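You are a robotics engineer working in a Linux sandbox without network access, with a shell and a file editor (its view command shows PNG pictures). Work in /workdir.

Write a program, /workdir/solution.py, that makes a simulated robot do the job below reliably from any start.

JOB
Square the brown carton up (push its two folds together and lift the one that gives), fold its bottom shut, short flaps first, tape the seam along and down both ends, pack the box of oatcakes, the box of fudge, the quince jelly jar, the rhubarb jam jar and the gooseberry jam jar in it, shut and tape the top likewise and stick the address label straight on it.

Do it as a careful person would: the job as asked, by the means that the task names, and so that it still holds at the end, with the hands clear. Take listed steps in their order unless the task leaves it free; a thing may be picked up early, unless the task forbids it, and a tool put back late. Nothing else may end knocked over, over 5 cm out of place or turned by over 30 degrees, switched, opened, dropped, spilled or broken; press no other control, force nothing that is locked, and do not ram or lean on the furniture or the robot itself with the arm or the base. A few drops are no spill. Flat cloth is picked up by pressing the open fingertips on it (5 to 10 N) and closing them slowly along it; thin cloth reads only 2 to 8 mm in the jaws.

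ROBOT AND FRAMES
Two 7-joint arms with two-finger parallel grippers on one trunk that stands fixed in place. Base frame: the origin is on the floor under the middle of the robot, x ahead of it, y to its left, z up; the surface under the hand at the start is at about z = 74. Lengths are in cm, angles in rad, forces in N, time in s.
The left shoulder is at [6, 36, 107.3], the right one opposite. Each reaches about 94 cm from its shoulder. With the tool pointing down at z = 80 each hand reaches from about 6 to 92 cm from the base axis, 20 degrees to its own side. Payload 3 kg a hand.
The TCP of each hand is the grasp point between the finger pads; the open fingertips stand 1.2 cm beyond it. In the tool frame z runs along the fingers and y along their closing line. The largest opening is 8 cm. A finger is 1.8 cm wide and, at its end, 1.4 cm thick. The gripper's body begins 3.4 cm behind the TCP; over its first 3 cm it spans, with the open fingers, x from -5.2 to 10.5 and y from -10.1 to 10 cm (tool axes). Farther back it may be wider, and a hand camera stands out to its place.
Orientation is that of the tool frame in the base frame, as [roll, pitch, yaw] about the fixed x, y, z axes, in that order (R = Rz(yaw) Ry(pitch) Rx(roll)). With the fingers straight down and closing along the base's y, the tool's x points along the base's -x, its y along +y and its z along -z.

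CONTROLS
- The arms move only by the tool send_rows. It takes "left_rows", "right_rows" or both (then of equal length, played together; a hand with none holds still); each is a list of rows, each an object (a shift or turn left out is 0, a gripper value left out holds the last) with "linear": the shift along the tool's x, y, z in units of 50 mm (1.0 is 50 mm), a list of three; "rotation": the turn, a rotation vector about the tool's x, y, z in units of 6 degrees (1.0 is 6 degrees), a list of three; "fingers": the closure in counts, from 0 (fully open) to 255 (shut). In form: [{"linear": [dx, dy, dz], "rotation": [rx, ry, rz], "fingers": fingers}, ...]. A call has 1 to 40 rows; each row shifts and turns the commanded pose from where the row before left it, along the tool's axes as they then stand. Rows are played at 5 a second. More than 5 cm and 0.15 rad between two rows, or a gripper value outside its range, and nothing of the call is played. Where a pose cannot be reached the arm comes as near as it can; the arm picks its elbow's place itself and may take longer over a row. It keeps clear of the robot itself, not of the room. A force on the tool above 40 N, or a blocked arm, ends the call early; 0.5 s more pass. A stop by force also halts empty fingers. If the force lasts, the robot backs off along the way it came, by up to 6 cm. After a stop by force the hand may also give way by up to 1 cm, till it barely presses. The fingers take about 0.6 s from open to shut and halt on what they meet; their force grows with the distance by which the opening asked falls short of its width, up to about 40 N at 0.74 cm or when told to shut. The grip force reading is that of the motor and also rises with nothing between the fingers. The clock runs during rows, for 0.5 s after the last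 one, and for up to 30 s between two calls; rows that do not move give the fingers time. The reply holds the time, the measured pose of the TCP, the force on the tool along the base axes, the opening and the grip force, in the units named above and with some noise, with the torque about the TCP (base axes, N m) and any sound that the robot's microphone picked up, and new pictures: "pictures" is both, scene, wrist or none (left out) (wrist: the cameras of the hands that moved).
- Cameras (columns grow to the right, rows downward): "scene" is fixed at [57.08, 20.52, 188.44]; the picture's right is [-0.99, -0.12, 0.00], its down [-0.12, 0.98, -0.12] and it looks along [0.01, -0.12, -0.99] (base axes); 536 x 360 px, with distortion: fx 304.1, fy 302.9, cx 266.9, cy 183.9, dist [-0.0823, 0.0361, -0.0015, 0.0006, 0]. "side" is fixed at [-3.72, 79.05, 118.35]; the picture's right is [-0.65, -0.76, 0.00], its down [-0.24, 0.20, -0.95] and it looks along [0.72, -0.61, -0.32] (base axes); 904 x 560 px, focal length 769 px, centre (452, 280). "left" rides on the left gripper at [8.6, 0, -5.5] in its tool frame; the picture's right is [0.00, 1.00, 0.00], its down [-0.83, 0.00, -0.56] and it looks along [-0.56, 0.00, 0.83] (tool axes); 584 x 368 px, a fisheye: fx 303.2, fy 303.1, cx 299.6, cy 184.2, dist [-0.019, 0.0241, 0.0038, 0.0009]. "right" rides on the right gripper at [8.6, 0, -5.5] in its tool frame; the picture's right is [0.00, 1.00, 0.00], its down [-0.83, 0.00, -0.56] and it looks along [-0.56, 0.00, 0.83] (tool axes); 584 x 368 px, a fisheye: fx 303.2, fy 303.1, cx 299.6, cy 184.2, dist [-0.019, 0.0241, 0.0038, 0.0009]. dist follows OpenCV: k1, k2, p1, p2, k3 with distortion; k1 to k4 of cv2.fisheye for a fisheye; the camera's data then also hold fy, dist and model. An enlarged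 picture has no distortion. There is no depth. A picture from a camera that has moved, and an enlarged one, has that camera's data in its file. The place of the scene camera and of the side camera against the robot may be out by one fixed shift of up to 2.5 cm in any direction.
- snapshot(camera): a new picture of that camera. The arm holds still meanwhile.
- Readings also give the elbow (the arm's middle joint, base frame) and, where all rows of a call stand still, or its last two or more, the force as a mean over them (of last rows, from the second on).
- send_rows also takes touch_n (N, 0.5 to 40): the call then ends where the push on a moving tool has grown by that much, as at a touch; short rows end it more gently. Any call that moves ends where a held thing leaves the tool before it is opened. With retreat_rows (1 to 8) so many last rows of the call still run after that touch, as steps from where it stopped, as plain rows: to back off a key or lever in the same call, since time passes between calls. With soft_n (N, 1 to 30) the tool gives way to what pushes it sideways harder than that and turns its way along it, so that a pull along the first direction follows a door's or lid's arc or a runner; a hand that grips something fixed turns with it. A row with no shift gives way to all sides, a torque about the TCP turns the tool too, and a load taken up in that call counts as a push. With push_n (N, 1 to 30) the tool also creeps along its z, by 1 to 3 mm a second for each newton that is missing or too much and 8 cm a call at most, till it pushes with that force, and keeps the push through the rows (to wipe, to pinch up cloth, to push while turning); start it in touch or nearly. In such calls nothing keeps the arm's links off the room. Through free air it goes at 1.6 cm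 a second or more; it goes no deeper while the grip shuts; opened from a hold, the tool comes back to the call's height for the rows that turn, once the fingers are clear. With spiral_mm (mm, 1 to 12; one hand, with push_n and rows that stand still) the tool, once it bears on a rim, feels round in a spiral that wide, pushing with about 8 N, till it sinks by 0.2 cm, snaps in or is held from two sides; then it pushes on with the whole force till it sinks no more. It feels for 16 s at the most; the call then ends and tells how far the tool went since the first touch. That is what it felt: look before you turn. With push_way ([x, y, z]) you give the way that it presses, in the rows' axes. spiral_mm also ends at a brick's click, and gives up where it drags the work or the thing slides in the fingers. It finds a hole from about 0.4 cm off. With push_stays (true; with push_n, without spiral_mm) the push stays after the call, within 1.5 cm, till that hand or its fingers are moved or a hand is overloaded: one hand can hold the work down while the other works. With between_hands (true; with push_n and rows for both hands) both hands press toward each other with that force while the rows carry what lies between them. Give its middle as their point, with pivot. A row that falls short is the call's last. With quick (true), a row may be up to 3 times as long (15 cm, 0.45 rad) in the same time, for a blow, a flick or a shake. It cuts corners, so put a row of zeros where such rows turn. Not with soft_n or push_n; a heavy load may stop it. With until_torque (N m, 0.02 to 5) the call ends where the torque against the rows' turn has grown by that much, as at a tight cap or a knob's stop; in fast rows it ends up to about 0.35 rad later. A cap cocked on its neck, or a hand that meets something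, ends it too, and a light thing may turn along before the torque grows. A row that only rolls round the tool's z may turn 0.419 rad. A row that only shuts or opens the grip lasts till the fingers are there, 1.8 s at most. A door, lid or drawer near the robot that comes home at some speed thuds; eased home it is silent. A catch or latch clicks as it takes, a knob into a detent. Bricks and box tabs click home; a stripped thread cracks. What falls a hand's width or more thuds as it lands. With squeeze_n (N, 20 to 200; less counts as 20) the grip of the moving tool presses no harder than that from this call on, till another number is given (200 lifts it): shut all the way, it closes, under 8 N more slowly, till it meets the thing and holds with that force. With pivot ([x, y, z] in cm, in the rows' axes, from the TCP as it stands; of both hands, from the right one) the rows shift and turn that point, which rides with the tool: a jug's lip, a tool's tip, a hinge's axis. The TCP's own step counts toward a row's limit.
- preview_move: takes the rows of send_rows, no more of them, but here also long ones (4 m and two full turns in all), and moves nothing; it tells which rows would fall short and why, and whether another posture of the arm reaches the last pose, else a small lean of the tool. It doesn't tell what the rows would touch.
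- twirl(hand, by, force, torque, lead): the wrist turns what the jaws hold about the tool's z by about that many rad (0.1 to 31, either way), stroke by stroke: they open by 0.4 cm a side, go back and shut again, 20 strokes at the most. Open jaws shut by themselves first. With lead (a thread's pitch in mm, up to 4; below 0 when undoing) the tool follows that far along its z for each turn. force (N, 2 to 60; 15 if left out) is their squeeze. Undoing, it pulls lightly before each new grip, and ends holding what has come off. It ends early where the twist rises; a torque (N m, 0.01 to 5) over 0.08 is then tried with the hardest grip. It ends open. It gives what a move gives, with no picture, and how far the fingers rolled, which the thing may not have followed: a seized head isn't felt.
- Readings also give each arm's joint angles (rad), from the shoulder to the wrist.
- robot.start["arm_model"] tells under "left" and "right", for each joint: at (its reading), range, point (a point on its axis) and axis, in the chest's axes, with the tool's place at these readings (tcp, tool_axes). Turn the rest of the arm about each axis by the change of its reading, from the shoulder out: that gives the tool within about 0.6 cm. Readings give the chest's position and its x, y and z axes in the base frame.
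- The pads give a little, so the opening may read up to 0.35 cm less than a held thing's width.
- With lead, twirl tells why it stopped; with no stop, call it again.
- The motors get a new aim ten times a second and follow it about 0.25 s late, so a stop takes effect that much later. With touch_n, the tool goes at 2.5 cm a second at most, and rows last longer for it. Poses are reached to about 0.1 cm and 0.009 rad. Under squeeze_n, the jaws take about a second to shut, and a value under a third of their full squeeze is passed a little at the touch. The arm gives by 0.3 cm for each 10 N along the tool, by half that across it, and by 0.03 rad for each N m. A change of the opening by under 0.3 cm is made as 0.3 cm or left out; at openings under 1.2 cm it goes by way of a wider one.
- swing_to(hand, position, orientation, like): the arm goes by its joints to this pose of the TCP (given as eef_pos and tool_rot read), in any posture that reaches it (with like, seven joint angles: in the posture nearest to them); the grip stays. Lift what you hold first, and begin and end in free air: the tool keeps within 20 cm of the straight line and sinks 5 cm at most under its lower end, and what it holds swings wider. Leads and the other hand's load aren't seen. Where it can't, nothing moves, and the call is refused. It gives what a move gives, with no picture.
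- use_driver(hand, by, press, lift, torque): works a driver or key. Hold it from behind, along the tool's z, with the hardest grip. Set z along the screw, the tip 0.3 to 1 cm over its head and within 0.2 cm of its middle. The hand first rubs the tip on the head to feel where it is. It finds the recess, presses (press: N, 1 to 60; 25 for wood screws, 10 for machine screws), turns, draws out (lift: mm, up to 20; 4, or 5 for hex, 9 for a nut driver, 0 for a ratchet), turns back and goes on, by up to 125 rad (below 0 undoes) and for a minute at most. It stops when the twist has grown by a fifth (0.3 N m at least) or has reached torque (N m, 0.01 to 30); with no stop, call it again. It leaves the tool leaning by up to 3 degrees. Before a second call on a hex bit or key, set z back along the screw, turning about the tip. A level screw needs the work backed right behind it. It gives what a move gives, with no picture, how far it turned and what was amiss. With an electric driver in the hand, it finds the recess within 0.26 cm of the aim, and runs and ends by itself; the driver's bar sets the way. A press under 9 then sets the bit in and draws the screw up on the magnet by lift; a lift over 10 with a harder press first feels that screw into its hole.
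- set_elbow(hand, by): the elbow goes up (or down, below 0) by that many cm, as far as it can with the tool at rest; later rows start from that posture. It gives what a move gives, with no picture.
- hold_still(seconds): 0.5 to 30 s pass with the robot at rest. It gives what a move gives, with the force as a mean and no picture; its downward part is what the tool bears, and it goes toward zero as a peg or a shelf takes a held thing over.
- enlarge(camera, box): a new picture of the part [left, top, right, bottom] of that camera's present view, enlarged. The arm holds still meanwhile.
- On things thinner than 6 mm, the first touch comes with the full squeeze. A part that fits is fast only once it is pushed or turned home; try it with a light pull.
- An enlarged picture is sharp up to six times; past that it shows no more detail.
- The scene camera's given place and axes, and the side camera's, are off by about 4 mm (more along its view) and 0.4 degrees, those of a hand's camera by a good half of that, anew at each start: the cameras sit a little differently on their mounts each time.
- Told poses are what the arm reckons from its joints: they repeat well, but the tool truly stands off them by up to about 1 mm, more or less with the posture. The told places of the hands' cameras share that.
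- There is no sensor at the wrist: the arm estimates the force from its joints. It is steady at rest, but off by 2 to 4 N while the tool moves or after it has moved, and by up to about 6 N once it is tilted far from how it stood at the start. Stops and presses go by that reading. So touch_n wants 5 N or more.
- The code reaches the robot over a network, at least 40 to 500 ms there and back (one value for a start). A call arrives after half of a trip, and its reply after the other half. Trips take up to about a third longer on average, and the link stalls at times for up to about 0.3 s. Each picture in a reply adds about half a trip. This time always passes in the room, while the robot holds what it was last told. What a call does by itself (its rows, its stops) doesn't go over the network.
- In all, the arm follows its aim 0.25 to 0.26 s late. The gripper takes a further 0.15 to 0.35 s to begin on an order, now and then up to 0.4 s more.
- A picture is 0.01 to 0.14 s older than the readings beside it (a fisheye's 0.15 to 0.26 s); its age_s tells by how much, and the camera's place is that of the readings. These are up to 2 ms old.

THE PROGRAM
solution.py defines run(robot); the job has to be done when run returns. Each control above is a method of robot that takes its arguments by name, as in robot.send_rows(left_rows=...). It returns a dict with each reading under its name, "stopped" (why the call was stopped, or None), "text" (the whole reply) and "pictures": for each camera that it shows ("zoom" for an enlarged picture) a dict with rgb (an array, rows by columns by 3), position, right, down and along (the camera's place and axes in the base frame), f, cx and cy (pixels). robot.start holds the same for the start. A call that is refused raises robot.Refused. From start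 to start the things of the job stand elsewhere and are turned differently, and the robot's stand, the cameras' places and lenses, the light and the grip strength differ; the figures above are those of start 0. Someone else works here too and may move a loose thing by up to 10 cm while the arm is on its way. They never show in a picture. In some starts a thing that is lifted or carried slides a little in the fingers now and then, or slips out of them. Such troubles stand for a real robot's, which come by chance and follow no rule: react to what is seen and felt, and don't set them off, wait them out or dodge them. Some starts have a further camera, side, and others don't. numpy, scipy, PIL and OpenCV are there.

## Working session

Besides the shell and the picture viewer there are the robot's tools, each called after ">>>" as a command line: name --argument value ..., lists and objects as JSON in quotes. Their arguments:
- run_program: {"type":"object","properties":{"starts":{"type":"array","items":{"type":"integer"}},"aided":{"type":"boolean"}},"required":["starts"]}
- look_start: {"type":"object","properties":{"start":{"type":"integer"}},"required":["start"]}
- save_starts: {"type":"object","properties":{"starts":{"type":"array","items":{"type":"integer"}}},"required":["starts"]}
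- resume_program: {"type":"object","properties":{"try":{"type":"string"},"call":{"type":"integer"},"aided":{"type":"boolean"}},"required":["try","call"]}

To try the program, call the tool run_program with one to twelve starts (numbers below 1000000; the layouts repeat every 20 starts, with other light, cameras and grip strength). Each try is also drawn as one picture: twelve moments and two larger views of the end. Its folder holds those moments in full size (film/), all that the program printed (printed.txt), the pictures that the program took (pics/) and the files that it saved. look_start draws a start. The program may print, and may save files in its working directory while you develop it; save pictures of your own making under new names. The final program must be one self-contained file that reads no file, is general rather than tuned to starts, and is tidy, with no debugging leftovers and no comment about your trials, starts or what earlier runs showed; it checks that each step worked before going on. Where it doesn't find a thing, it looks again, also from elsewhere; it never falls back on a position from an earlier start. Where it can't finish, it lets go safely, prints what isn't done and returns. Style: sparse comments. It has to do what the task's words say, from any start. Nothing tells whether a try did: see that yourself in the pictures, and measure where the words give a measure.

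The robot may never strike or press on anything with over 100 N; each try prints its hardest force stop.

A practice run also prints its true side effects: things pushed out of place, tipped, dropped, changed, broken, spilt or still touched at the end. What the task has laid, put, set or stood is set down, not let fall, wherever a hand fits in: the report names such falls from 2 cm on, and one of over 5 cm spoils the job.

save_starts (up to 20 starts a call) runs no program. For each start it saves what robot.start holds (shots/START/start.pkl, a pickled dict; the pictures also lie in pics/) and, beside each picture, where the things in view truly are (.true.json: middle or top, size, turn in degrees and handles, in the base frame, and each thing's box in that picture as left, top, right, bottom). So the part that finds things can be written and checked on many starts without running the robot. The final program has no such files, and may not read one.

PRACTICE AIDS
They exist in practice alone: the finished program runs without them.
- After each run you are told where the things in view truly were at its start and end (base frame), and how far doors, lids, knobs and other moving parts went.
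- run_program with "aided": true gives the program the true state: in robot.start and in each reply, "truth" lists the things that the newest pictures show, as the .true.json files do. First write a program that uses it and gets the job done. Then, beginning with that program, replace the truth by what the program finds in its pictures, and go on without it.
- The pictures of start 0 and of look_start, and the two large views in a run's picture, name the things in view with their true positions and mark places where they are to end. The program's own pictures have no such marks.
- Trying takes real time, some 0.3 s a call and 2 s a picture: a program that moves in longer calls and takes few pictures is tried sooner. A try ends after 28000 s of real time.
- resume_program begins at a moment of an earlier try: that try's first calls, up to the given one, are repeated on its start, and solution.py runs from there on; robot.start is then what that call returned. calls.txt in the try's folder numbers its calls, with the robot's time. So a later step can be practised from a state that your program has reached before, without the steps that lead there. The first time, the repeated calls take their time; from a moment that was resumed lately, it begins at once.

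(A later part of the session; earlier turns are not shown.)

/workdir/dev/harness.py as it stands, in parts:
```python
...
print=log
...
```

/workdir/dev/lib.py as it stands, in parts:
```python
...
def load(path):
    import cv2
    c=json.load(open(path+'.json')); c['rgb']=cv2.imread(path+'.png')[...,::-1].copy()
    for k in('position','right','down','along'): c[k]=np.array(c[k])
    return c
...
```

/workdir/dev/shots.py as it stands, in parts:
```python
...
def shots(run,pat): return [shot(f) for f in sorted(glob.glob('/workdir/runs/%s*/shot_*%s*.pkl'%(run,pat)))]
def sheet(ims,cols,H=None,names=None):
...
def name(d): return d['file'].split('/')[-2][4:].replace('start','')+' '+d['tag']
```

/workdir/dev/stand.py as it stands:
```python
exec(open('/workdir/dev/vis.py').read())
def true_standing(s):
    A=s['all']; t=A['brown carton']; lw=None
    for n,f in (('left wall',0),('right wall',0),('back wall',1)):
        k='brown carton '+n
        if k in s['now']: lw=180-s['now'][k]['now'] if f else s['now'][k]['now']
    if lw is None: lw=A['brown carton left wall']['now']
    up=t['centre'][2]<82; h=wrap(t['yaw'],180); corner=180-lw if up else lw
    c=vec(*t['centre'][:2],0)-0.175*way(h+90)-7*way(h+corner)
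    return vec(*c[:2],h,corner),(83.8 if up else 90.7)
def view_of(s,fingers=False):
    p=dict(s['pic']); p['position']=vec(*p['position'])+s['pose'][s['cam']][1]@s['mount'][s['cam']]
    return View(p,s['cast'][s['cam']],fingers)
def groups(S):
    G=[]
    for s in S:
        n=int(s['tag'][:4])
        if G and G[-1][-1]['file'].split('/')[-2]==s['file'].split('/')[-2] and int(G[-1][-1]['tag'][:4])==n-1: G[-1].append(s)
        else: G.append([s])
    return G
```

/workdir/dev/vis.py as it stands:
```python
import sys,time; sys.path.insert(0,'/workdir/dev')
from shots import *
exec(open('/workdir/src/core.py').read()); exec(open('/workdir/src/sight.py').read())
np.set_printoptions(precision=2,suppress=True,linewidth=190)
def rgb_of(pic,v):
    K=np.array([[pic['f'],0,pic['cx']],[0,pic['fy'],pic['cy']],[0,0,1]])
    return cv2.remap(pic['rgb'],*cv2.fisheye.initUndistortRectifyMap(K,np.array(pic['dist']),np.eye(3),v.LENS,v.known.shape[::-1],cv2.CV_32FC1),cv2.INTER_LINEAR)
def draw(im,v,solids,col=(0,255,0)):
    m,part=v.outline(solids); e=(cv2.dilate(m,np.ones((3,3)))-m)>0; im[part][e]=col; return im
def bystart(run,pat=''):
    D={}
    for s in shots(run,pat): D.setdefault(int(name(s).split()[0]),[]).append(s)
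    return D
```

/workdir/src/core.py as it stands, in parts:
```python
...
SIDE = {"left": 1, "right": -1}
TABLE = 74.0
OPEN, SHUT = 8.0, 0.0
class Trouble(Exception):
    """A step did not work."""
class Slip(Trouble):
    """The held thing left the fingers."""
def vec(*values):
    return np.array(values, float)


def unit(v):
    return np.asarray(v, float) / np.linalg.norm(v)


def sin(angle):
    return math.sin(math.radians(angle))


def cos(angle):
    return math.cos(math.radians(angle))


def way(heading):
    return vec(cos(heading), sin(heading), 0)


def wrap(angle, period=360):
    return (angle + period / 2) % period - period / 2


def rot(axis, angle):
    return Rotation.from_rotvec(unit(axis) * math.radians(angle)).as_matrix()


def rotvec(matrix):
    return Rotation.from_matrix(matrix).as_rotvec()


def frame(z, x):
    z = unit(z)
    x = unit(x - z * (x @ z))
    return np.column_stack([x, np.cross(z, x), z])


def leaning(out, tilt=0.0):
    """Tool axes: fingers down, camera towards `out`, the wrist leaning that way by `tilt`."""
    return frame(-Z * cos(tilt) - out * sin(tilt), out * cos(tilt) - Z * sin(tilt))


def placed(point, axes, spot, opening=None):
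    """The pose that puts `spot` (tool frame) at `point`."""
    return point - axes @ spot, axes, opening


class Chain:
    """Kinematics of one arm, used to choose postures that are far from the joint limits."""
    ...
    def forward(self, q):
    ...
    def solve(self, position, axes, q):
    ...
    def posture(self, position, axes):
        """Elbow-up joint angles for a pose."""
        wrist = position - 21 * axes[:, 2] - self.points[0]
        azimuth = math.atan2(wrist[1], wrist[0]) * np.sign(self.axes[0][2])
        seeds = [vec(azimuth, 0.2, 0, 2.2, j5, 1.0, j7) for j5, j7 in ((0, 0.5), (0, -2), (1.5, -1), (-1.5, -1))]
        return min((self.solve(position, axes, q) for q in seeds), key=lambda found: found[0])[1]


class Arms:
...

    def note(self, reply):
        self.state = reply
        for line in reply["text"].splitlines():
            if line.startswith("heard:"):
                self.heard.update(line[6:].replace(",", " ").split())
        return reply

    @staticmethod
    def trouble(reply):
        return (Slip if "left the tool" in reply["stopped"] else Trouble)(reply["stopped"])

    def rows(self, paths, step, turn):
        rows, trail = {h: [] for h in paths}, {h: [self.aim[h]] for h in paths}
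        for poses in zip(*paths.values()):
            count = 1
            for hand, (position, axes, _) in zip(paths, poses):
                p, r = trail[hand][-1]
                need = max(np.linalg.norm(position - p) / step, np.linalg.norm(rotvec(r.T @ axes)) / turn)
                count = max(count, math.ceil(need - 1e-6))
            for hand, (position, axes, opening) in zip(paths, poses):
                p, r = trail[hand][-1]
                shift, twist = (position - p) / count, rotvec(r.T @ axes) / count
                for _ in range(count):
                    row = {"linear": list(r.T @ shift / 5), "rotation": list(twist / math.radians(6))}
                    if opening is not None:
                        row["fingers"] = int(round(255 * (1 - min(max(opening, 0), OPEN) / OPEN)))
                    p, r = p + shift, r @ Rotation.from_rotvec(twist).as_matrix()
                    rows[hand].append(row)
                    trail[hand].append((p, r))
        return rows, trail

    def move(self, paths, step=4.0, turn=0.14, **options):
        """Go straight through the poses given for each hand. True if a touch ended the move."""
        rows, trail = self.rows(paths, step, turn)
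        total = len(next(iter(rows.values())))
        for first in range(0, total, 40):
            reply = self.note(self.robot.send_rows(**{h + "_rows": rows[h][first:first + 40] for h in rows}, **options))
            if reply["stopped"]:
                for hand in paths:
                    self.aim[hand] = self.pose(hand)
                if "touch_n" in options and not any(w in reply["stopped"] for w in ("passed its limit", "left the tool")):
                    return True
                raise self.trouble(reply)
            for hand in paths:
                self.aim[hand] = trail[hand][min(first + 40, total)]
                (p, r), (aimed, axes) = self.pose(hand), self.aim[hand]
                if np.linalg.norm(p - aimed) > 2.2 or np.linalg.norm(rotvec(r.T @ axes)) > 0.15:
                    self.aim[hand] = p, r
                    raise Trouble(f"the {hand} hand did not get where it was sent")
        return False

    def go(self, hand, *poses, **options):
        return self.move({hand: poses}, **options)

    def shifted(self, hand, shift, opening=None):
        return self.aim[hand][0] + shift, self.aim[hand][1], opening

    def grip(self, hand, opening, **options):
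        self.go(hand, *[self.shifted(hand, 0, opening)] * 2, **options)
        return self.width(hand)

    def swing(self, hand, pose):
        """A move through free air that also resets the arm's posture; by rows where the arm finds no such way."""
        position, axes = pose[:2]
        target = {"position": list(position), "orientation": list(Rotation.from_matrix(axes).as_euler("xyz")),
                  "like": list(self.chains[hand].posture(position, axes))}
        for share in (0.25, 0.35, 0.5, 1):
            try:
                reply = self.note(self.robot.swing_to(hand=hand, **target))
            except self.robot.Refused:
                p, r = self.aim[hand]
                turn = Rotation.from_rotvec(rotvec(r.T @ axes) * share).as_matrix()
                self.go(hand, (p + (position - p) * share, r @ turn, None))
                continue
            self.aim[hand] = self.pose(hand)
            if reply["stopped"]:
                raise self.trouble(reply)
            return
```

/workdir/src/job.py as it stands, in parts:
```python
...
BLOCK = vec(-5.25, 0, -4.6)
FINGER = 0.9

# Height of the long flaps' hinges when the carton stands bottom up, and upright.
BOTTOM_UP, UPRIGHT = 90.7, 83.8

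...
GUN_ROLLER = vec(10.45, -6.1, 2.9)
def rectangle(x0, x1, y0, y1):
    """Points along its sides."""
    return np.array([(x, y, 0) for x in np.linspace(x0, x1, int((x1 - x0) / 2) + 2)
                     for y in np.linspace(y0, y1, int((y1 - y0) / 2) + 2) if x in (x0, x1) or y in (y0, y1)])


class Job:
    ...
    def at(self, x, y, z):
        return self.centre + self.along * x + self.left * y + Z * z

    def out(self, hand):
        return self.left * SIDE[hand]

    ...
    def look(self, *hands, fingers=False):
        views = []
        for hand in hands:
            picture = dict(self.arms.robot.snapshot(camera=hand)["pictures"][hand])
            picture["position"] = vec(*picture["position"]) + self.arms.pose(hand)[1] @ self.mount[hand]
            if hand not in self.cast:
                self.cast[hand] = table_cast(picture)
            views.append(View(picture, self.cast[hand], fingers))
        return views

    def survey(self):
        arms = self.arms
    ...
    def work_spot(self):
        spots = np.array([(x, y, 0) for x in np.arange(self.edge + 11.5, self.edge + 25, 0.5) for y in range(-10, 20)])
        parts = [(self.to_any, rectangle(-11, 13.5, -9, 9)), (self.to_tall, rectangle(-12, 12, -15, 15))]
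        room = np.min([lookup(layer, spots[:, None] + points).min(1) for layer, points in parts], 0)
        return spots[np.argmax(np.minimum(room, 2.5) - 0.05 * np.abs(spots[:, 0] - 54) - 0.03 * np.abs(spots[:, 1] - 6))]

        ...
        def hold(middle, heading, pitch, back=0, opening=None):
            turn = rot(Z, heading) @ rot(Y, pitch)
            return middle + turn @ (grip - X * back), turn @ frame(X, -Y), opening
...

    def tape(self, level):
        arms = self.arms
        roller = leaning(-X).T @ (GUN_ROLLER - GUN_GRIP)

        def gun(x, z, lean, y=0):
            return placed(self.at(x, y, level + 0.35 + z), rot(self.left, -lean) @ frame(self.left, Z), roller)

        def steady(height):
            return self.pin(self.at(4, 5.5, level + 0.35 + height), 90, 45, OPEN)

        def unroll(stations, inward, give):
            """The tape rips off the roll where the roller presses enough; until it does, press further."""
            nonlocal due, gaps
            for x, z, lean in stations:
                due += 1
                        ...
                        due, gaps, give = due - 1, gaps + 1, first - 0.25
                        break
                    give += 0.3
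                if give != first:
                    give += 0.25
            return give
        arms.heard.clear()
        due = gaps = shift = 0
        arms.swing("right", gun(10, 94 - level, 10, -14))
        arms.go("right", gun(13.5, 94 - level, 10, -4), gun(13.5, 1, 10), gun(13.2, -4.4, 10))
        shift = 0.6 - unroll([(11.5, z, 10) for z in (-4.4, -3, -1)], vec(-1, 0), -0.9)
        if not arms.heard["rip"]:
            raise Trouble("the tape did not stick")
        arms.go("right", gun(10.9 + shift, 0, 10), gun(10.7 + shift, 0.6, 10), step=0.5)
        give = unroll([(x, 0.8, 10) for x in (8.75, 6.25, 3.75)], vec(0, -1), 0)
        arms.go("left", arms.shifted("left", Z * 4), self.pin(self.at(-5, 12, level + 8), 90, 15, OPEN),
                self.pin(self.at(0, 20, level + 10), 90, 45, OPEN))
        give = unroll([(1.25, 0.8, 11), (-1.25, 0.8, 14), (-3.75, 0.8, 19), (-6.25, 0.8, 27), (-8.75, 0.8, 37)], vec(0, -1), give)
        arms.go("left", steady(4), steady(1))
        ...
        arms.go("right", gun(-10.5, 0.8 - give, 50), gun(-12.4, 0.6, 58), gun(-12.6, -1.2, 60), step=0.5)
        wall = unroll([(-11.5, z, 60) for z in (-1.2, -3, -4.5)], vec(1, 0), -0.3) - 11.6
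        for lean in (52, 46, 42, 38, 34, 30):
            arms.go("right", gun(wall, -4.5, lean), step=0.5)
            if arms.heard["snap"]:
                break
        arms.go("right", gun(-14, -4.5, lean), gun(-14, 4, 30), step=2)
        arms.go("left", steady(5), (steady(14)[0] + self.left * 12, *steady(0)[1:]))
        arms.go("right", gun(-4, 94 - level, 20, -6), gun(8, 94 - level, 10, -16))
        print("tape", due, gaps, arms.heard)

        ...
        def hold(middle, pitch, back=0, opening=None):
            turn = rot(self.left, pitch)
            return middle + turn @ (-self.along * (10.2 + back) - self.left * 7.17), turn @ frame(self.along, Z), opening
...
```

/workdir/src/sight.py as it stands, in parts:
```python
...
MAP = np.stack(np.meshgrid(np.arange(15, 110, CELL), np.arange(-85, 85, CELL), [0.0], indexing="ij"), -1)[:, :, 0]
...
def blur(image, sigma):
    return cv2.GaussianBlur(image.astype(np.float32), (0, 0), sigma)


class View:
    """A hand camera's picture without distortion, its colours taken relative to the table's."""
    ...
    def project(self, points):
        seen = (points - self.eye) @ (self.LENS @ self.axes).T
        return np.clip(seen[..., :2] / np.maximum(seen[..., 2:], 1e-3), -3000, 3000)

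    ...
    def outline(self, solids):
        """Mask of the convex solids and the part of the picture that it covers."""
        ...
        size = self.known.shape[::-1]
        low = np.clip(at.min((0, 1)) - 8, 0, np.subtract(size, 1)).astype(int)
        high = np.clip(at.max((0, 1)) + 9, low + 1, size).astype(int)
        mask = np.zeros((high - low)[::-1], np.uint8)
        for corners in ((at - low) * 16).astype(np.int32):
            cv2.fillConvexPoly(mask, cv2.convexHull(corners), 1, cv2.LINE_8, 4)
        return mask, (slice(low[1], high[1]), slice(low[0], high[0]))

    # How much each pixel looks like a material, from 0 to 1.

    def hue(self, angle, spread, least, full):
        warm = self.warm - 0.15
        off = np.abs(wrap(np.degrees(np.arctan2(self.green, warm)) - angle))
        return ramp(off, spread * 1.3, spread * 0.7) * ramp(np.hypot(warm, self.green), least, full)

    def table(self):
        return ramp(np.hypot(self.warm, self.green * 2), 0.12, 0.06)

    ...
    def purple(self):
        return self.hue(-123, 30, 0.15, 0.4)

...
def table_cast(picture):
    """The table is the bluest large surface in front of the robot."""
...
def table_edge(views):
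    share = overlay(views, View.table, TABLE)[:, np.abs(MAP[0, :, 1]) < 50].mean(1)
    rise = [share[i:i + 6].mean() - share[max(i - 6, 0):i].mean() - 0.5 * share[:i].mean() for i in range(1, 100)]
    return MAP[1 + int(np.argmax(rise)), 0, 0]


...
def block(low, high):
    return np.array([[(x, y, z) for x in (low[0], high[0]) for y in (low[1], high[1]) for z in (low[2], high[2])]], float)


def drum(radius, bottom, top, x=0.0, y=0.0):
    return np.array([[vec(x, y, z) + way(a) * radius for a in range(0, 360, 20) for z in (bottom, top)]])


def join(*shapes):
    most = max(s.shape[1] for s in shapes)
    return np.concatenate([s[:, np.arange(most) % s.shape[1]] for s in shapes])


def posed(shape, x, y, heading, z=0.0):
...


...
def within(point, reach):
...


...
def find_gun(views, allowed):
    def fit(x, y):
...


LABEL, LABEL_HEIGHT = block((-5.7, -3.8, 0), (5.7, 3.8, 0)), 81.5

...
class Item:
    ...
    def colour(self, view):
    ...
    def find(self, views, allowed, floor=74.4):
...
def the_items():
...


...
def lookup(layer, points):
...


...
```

```bash
cd /workdir; cat > /tmp/a.py <<'E'
exec(open('/workdir/dev/stand.py').read())
ch={h:Chain(pickle.load(open('/workdir/shots/0/start.pkl','rb'))['arm_model'][h],vec(0,0,107.3)) for h in SIDE}['right']
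print(ch.low,ch.high,ch.points[:2])
GUN_GRIP = vec(-7.7, -2.6, 4.25); GUN_ROLLER = vec(10.45, -6.1, 2.9)
rng=np.random.default_rng(0)
def pose(c,x,z,lean,piv,level=90.7):
    G=rot(Y,-lean)@frame(Y,Z)@leaning(-X).T; A=leaning(-X,piv); p,R,_=placed(vec(x,0,level+z),G@A,A.T@(GUN_ROLLER-GUN_GRIP))
    return rot(Z,c[2])@p+(c[0],c[1],0),rot(Z,c[2])@R
def track(c,piv,level):
    q=ch.posture(*pose(c,13,-4,10,piv,level)); worst=(9,0)
    for x,z,l in [(10,1,10),(5,1,10),(0,1,13),(-3.7,1,19),(-6,1,27),(-8.7,1,37),(-10.5,1,50),(-12.4,1,58),(-11.5,-1,60),(-11,-4.3,60),(-11,-4.3,45)]:
        p,R=pose(c,x,z,l,piv,level); q=ch.solve(p,R,q)[1]; m=np.minimum(q-ch.low,ch.high-q); e=np.linalg.norm(ch.forward(q)[0]-p)
        worst=min(worst,(m.min() if e<.3 else -e,m.argmin()+1))
        if l==60: q60=q
    return worst,q60
for c in [(50,6,0),(48,0,0),(44,3,0),(44,3,-15),(44,3,15),(44,3,30),(48,0,-15),(48,0,25),(48,6,0),(44,10,0)]:
    print(c,*['%d: j%d %.2f |'%(piv,w[1],w[0]) for piv in (-20,0,20) for w,q in [track(c,piv,90.7)]],track(c,0,90.7)[1])
E
python3 /tmp/a.py; grep -E "tape:|unroll:" runs/058_start21/log.txt | cut -c1-110 | sed -n 12,26p
```

```text
[-2.86 -1.73 -2.86  0.1  -2.86 -0.58 -3.65] [2.86 1.73 2.86 3.04 2.86 3.12 2.08] [[  6.  -36.  107.3]
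 [  6.  -36.  107.3]]
(50, 6, 0) -20: j4 0.22 | 0: j4 0.14 | 20: j5 -0.41 | [ 1.01 -0.12 -0.15  2.89  2.4   1.27 -0.81]
(48, 0, 0) -20: j4 0.06 | 0: j4 -1.54 | 20: j4 -1.67 | [ 1.14 -0.31 -0.42  3.04  2.25  1.24 -0.84]
(44, 3, 0) -20: j4 0.03 | 0: j4 -0.94 | 20: j4 -2.01 | [ 1.38 -0.31 -0.44  3.04  2.48  1.19 -0.93]
(44, 3, -15) -20: j4 0.13 | 0: j5 -3.13 | 20: j2 -1.43 | [ 1.58 -0.16 -0.35  2.91  2.86  1.19 -1.07]
(44, 3, 15) -20: j4 0.09 | 0: j4 -6.74 | 20: j4 -6.55 | [ 0.76 -0.3  -0.21  3.04  1.83  1.41 -0.72]
(44, 3, 30) -20: j4 0.29 | 0: j4 0.07 | 20: j4 -9.25 | [ 0.21 -0.13  0.03  2.91  1.3   1.68 -0.7 ]
(48, 0, -15) -20: j4 0.11 | 0: j5 -0.56 | 20: j2 -1.66 | [ 1.4  -0.19 -0.34  2.94  2.86  1.19 -1.01]
(48, 0, 25) -20: j4 0.32 | 0: j4 0.09 | 20: j4 -7.23 | [ 0.14 -0.11  0.02  2.88  1.31  1.67 -0.69]
(48, 6, 0) -20: j4 0.18 | 0: j4 0.11 | 20: j5 -1.14 | [ 1.11 -0.16 -0.2   2.92  2.45  1.26 -0.84]
(44, 10, 0) -20: j4 0.20 | 0: j4 0.16 | 20: j5 -3.28 | [ 1.24 -0.12 -0.13  2.87  2.66  1.22 -0.88]
#103 unroll:917 t=200 R[ 61.    3.1 108.4] F[ 5  1 -6] w2.3 heard: rip
#104 tape:934 t=201 R[ 60.8   3.1 110.1] F[ 5  1 -4] w2.2 heard: rip
#105 unroll:917 t=202 R[ 58.8   3.2 110.4] F[3 0 0] w2.2 heard: rip
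#106 unroll:917 t=204 R[ 56.4   3.3 110.4] F[ 2  3 -3] w2.2 heard: rip
#107 unroll:917 t=206 R[ 53.9   3.4 110.4] F[ 4  2 -1] w2.2 heard: rip
#108 tape:936 t=208 L[ 51.3  25.2 102.3] F[ 0 -2  1] w8.0 | [50.9, 12.1, 85.9] 178.0/90
#109 unroll:917 t=210 R[ 51.1   3.6 110.4] F[ 2 -1 -2] w2.2 heard: rip
#110 unroll:917 t=212 R[ 47.6   3.8 110.4] F[3 1 2] w2.2 heard: rip
#111 unroll:917 t=214 R[ 43.5   3.9 110.2] F[2 0 1] w2.2 heard: rip
#112 unroll:917 t=216 R[ 38.4   4.2 109.6] F[ 2  0 -1] w2.2 heard: rip, rip
#113 unroll:917 t=219 R[ 33.    4.5 108.5] F[ 4  0 -2] w2.2 heard: rip
#114 tape:939 t=221 L[54.5 10.5 93.5] F[ 0 -1  2] w8.0
#115 tape:940 t=222 L[54.6 10.5 92.3] F[ 1 -2 14] w8.0
#116 tape:942 t=228 R[ 23.5   4.9 102. ] F[ 2  2 -6] w2.2 j4:0.10
#117 unroll:917 t=229 R[ 24.3   4.9 102. ] F[ 2  0 -6] w2.2 j4:0.11
```

```bash
cd /workdir
python3 - <<'E'
s=open('src/job.py').read()
a=s.index("    @staticmethod\n    def gun_grip"); b=s.index("    def tape(self, level):")
s=s[:a]+'''    @staticmethod
    def gun_grip(pose, height=0.0, opening=None):
        return posed(GUN_GRIP, *pose, TABLE + height), leaning(-way(pose[2])), opening

    def gun_axes(self, lean):
        """Nose down, the handle leaning towards the robot."""
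        return rot(self.left, -lean) @ np.column_stack([-Z, self.along, -self.left])

    def holding(self, roller, axes, hold=None):
        """The hand's pose for a pose of the gun; the hold is the hand's pose on the gun."""
        point, hand = hold or self.hold
        return placed(roller, axes @ hand, hand.T @ (GUN_ROLLER - point))

    def gun_arc(self, pose, first, last):
        """The hand's way from the lying gun to the hanging one. A weak grip lets it sag, so its nose starts on the table."""
        flat = rot(Z, pose[2])
        turn, twist = rotvec(self.gun_axes(10) @ flat.T), rotvec(last[1] @ first[1].T)
        poses = []
        for share in np.linspace(0, 1, 17):
            axes, part = turned(turn * share) @ flat, min(share * 3, 1)
            height = np.interp(share, [0.5, 1], [0.2, 4]) - ((GUN_NOSE - GUN_ROLLER) @ axes[2]).min()
            roller = posed(GUN_ROLLER * (1, 1, 0) + vec(-6.5, 6, 0) * share, *pose, TABLE + height)
            poses.append(self.holding(roller, axes, (first[0] + (last[0] - first[0]) * part, turned(twist * part) @ first[1])))
        return poses

    def see_hold(self):
        """Compare the handle in the fingers with how it sat when it was gripped."""
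        end, pivot = handle_in_grip(self.look("right", fingers=True)[0], *self.arms.pose("right"))
        hand = leaning(-X, pivot - self.gripped[1])
        self.hold = GUN_GRIP + leaning(-X) @ self.gripped[0] - hand @ end, hand
        return pivot - self.gripped[1], np.linalg.norm(self.hold[0] - GUN_GRIP)

    def take_gun(self):
        arms = self.arms
        for _ in range(4):
            arms.swing("right", self.gun_grip(self.gun + (3, 0, 0), 28))
            found = find_gun(self.look("right"), within(self.gun, 20))
            if not found:
                continue
            self.gun = found.values
            if self.gun_home is None:
                self.gun_home = self.gun
            arms.go("right", self.gun_grip(self.gun, 5, 4.8))
            if not arms.go("right", self.gun_grip(self.gun, 0, 4.8), step=1.0, touch_n=10) and 1.8 < arms.grip("right", SHUT) < 2.6:
                self.gripped = handle_in_grip(self.look("right", fingers=True)[0], *arms.pose("right"))
                self.hold = GUN_GRIP, leaning(-X, -6)
                arms.go("right", *self.gun_arc(self.gun, (GUN_GRIP, leaning(-X)), self.hold))
                return
            arms.grip("right", 4.8)
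            arms.go("right", arms.shifted("right", Z * 26, OPEN))
        raise Trouble("the tape gun could not be taken")

    def return_gun(self):
        arms = self.arms
        self.see_hold()
        arc = self.gun_arc(self.gun_home, (self.hold[0], leaning(-X)), self.hold)[::-1]
        arms.go("right", (arc[0][0] + Z * 10, *arc[0][1:]), *arc[:-1])
        arms.go("right", (arc[-1][0] - Z * 0.6, *arc[-1][1:]), step=0.4, touch_n=6)
        arms.grip("right", 4.8)
        arms.go("right", arms.shifted("right", Z * 26, OPEN))
        self.gun = self.gun_home

'''+s[b:]
s=s.replace('''        roller = leaning(-X).T @ (GUN_ROLLER - GUN_GRIP)

        def gun(x, z, lean, y=0):
            return placed(self.at(x, y, level + 0.35 + z), rot(self.left, -lean) @ frame(self.left, Z), roller)
''','''
        def gun(x, z, lean, y=0):
            return self.holding(self.at(x, y, level + 0.35 + z), self.gun_axes(lean))
''')
s=s.replace('''        arms.swing("right", gun(10, 94 - level, 10, -14))
        arms.go("right", gun(13.5, 94 - level, 10, -4), gun(13.5, 1, 10), gun(13.2, -4.4, 10))
''','''        arms.go("right", gun(10, 3, 10, -16))
        arms.swing("right", gun(11, 3, 10, -12))
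        print("HOLD", self.see_hold())
        arms.go("right", gun(12.8, 3, 10, -2), gun(12.8, 1, 10), gun(12.8, -4.4, 10))
''')
s=s.replace('''gun(-4, 94 - level, 20, -6), gun(8, 94 - level, 10, -16))''','''gun(-4, 4, 20, -6), gun(8, 4, 10, -16))''')
s=s.replace('''GUN_ROLLER = vec(10.45, -6.1, 2.9)
''','''GUN_ROLLER = vec(10.45, -6.1, 2.9)
GUN_NOSE = drum(1.3, 0, 5.4, *GUN_ROLLER[:2])[0]
''')
s=s.replace('''        parts = [(self.to_any, rectangle(-11, 13.5, -9, 9)), (self.to_tall, rectangle(-12, 12, -15, 15))]
        room = np.min([lookup(layer, spots[:, None] + points).min(1) for layer, points in parts], 0)
        return spots[np.argmax(np.minimum(room, 2.5) - 0.05 * np.abs(spots[:, 0] - 54) - 0.03 * np.abs(spots[:, 1] - 6))]''',
'''        parts = [(self.to_any, rectangle(-11, 15, -9, 9)), (self.to_roll, rectangle(-10, 9, -18.5, 18.5))]
        room = [lookup(layer, spots[:, None] + points).min(1) for layer, points in parts]
        room.append(np.hypot(spots[:, 0] - 33.3, spots[:, 1] + 14) - 23.5)
        return spots[np.argmax(-np.exp(-np.array(room) / 1.5).sum(0) - 0.002 * np.abs(spots[:, 0] - 55))]''')
s=s.replace('''            views.append(View(picture, self.cast[hand], fingers))
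''','''            views.append(View(picture, self.cast[hand], fingers))
            position, axes = self.arms.pose("left" if hand == "right" else "right")
            views[-1].hide(HAND @ axes.T + position)
''')
s=s.replace('''FINGER = 0.9
''','''FINGER = 0.9
HAND = join(block((-1.2, -5.5, -3.4), (1.2, 5.5, 1.2)), block((-5.3, -10.2, -12), (3.3, 10.2, -3.4)),
            block((3, -2.5, -10), (11.5, 2.5, -5)), drum(6, -28, -12))
''')
open('src/job.py','w').write(s)

s=open('src/core.py').read()
s=s.replace('''def rot(axis, angle):
    return Rotation.from_rotvec(unit(axis) * math.radians(angle)).as_matrix()


def rotvec(matrix):
    return Rotation.from_matrix(matrix).as_rotvec()
''','''def turned(vector):
    return Rotation.from_rotvec(vector).as_matrix()


def rotvec(matrix):
    return Rotation.from_matrix(matrix).as_rotvec()


def rot(axis, angle):
    return turned(unit(axis) * math.radians(angle))
''').replace("r @ Rotation.from_rotvec(twist).as_matrix()","r @ turned(twist)").replace('''                turn = Rotation.from_rotvec(rotvec(r.T @ axes) * share).as_matrix()
                self.go(hand, (p + (position - p) * share, r @ turn, None))''','''                self.go(hand, (p + (position - p) * share, r @ turned(rotvec(r.T @ axes) * share), None))''')
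open('src/core.py','w').write(s)

s=open('src/sight.py').read()
s=s.replace('''    # How much each pixel''','''    def hide(self, solids):
        solids = solids[((solids - self.eye) @ self.axes[2]).min(1) > 3]
        if len(solids):
            mask, part = self.outline(solids)
            self.known[part] &= mask == 0

    # How much each pixel''')
s=s.replace('''LABEL, LABEL_HEIGHT =''','''def handle_in_grip(view, position, axes):
    """The front end of the gun's handle in the tool frame, and its pivot about the pads, from how wide it looks."""
    eye, (_, down, along) = (view.eye - position) @ axes, view.axes @ axes
    focal, (column, middle) = view.LENS[0, 0], view.LENS[:2, 2].astype(int)

    def ray(row):
        return along + down * (row - middle) / focal
    red = cv2.morphologyEx(((view.green < -0.1) & (view.warm > 0.3)).astype(np.uint8), cv2.MORPH_OPEN, np.ones((5, 5)))
    parts = cv2.connectedComponents(red)[1]
    handle = parts == 1 + np.bincount(parts[200:290, column - 15:column + 30].ravel(), minlength=2)[1:].argmax()
    points = [eye + ray(row) * 2.1 * focal / handle[row].sum() for row in range(150, 300, 4) if handle[row].sum() > 30]
    if len(points) < 15:
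        raise Slip("the tape gun is not in the fingers as it should be")
    dx, dz, x, z = cv2.fitLine(np.float32(points)[:, ::2].copy(), cv2.DIST_L1, 0, 0.01, 0.01).ravel()
    normal = vec(-dz, 0, dx) * np.sign(dx)
    centre = int(np.nonzero(handle[200:290])[1].mean())
    last = ray(290 + np.argmax(np.r_[view.green[290:, centre - 10:centre + 10].mean(1), 0] > -0.04))
    end = eye + last * ((vec(x, 0, z) - eye) @ normal - 0.5) / (last @ normal)
    return end * (1, 0, 1), math.degrees(math.asin(normal[0]))


LABEL, LABEL_HEIGHT =''')
s=s.replace("return self.hue(-123, 30, 0.15, 0.4)","return self.hue(-123, 30, 0.1, 0.25)")
open('src/sight.py','w').write(s)
E
cat > /tmp/a.py <<'E'
exec(open('/workdir/dev/stand.py').read()); exec(open('/workdir/src/job.py').read())
S=[s for s in shots('060','trial_right') if 'red tape gun' in s['now']]
for s in S[::3]:
    p,R=s['pose']['right']; t=s['now']['red tape gun']
    c=R.T@(vec(*t['centre'])-p); h=R.T@(vec(*t['handles'][0])-p)
    if abs(h[1])>1 or np.linalg.norm(h)>9: continue
    piv=math.degrees(math.atan2(c[2]-h[2],h[0]-c[0])); u=vec(cos(piv),0,-sin(piv)); n=vec(sin(piv),0,cos(piv))
    e,a=handle_in_grip(view_of(s,True),p,R); d=e-(h-u*7.3-n*1.75)
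    print(name(s)[:8],'piv %5.1f err %5.1f along %5.2f depth %5.2f'%(piv,a-piv,d@u,d@n))
class A:
    def __init__(s,v): s.v=v
for st,v in bystart('054','survey').items():
    views=[]
    for s in v[-2:]: views.append(View(s['pic'],table_cast(s['pic'])))
    j=Job.__new__(Job); j.items=the_items(); j.edge=table_edge(views); it=iter([views,views])
    j.look=lambda *a:views
    class Ar:
        def __getattr__(s,n): return lambda *a,**k:(0,0,0)
    j.arms=Ar(); j.survey(); sp=j.work_spot()
    print(st,'edge',j.edge,'spot',sp,[lookup(l,sp+p).min().round(1) for l,p in [(j.to_any, rectangle(-11, 15, -9, 9)), (j.to_roll, rectangle(-10, 9, -18.5, 0)),(j.to_roll, rectangle(-10, 9, 0, 18.5))]],'d %.1f'%np.hypot(sp[0]-33.3,sp[1]+14),flush=True)
E
python3 /tmp/a.py 2>&1 | sed 's/np.float32//g'
```

```text
10 0359_ piv   0.2 err   1.4 along  0.64 depth  0.40
10 0380_ piv  -0.3 err  -0.4 along  1.01 depth  0.24
20 0372_ piv   7.0 err  -0.1 along  0.92 depth -0.38
20 0402_ piv  12.8 err   0.1 along  1.66 depth -0.47
20 0423_ piv   6.7 err   0.6 along  0.97 depth -0.39
20 0453_ piv   0.7 err   0.9 along  0.85 depth -0.37
30 0363_ piv  22.0 err   0.4 along  1.29 depth -0.19
30 0393_ piv  15.7 err  -0.4 along  1.37 depth -0.19
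30 0414_ piv  22.9 err  -0.1 along  1.03 depth -0.15
30 0444_ piv  24.2 err  -0.0 along  1.99 depth -0.16
20 edge 42.5 spot [55.  5.  0.] [(6.0), (6.0), (6.0)] d 28.8
21 edge 27.5 spot [47.  9.  0.] [(4.5), (9.0), (4.0)] d 26.8
22 edge 37.0 spot [53.5 10.   0. ] [(7.6), (10.5), (7.5)] d 31.4
Traceback (most recent call last):
  File "/tmp/a.py", line 19, in <module>
    j.arms=Ar(); j.survey(); sp=j.work_spot()
                 ~~~~~~~~^^
  File "<string>", line 95, in survey
Trouble: not all things were found
```

```bash
cd /workdir; cat > /tmp/a.py <<'E'
exec(open('/workdir/dev/stand.py').read()); exec(open('/workdir/src/job.py').read())
D=bystart('054','survey')
ims=[];N=[]
for st,v in D.items():
    views=[View(s['pic'],table_cast(s['pic'])) for s in v[-2:]]; edge=table_edge(views)
    on=(MAP[..., 0] > edge) & (MAP[..., 0] < edge + 55)&(MAP[...,1]>10)
    it=the_items()[1]; t=v[-2]['all'][it.name]; out=[]
    for th in ((.15,.4),(.1,.3),(.1,.25)):
        it.tint=lambda w:w.hue(-123,30,*th); f=it.find(views[:1],on)
        out.append('None' if not f else '%s in %.2f ar %.2f'%(np.r_[f.values[:2]-t['centre'][:2],wrap(f.values[2]-t['yaw'],90)],f.inside,f.around))
    print(st,*out,sep=' | ')
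    if st in(23,) or 'None' in out:
        u,w=views[0].project(vec(*t['centre'])).astype(int); sl=(slice(max(w-60,0),max(w-60,0)+120),slice(u-80,u+80))
        ims+=[rgb_of(v[-2]['pic'],views[0])[sl],it.colour(views[0])[sl]*255]; N+=[st,st]
for s in shots('058_start23','pick')[2:6]:
    w=view_of(s,True); ims+=[rgb_of(s['pic'],w)[60:420,160:640],it.colour(w)[60:420,160:640]*255]; N+=[s['tag']]*2
sheet(ims,4,H=240,names=N)
E
python3 /tmp/a.py
```

```text
20 | [ 0.59 -0.78 -5.03] in 0.94 ar 0.02 | [ 0.28 -0.93 -6.29] in 0.96 ar 0.03 | [-0.01 -0.86 -5.96] in 0.98 ar 0.04
21 | [-0.16 -0.68 -0.83] in 1.00 ar 0.00 | [-0.18 -0.65 -2.13] in 1.00 ar 0.00 | [-0.17 -0.65 -1.06] in 1.00 ar 0.00
22 | [-0.49  0.01 -0.23] in 0.99 ar 0.01 | [-0.44  0.   -0.65] in 1.00 ar 0.02 | [-0.24  0.06  0.16] in 0.97 ar 0.00
23 | [ 0.29 -0.17  1.5 ] in 1.00 ar 0.00 | [ 0.1  -0.29  1.22] in 0.99 ar 0.00 | [-0.23 -0.31  2.  ] in 0.99 ar 0.00
24 | [-2.71 -0.08 -7.23] in 0.93 ar 0.00 | [-2.57 -0.23 -9.29] in 0.96 ar 0.00 | [-2.69 -0.06 -9.92] in 1.00 ar 0.00
27 | [-0.16 -0.48 -3.79] in 1.00 ar 0.00 | [-0.07 -0.38 -3.72] in 1.00 ar 0.00 | [-0.13 -0.41 -1.91] in 1.00 ar 0.00
31 | [ 0.4  -0.48  1.26] in 0.95 ar 0.00 | [ 0.31 -0.45  3.34] in 0.98 ar 0.00 | [ 0.27 -0.45  3.07] in 0.98 ar 0.00
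33 | [-2.03  0.24 26.87] in 0.94 ar 0.00 | [-2.05  0.18 26.39] in 0.97 ar 0.00 | [-2.31  0.06 26.76] in 0.96 ar 0.00
34 | [-0.43 -0.58 -0.67] in 0.96 ar 0.00 | [-0.25 -0.28  1.81] in 0.99 ar 0.00 | [-0.35 -0.23  0.24] in 0.98 ar 0.00
35 | [-0.09 -0.02  1.15] in 0.98 ar 0.00 | [-0.05 -0.13  1.  ] in 0.99 ar 0.00 | [ 0.07 -0.1   2.28] in 0.99 ar 0.00
38 | [-0.32 -0.1   0.91] in 0.99 ar 0.00 | [ -0.64  -0.29 -11.57] in 1.00 ar 0.03 | [ -0.48  -0.29 -10.76] in 1.00 ar 0.02
39 | [-0.72 -0.91  1.56] in 1.00 ar 0.00 | [-0.7  -0.8   1.39] in 1.00 ar 0.00 | [-0.65 -0.79  1.26] in 1.00 ar 0.00
```

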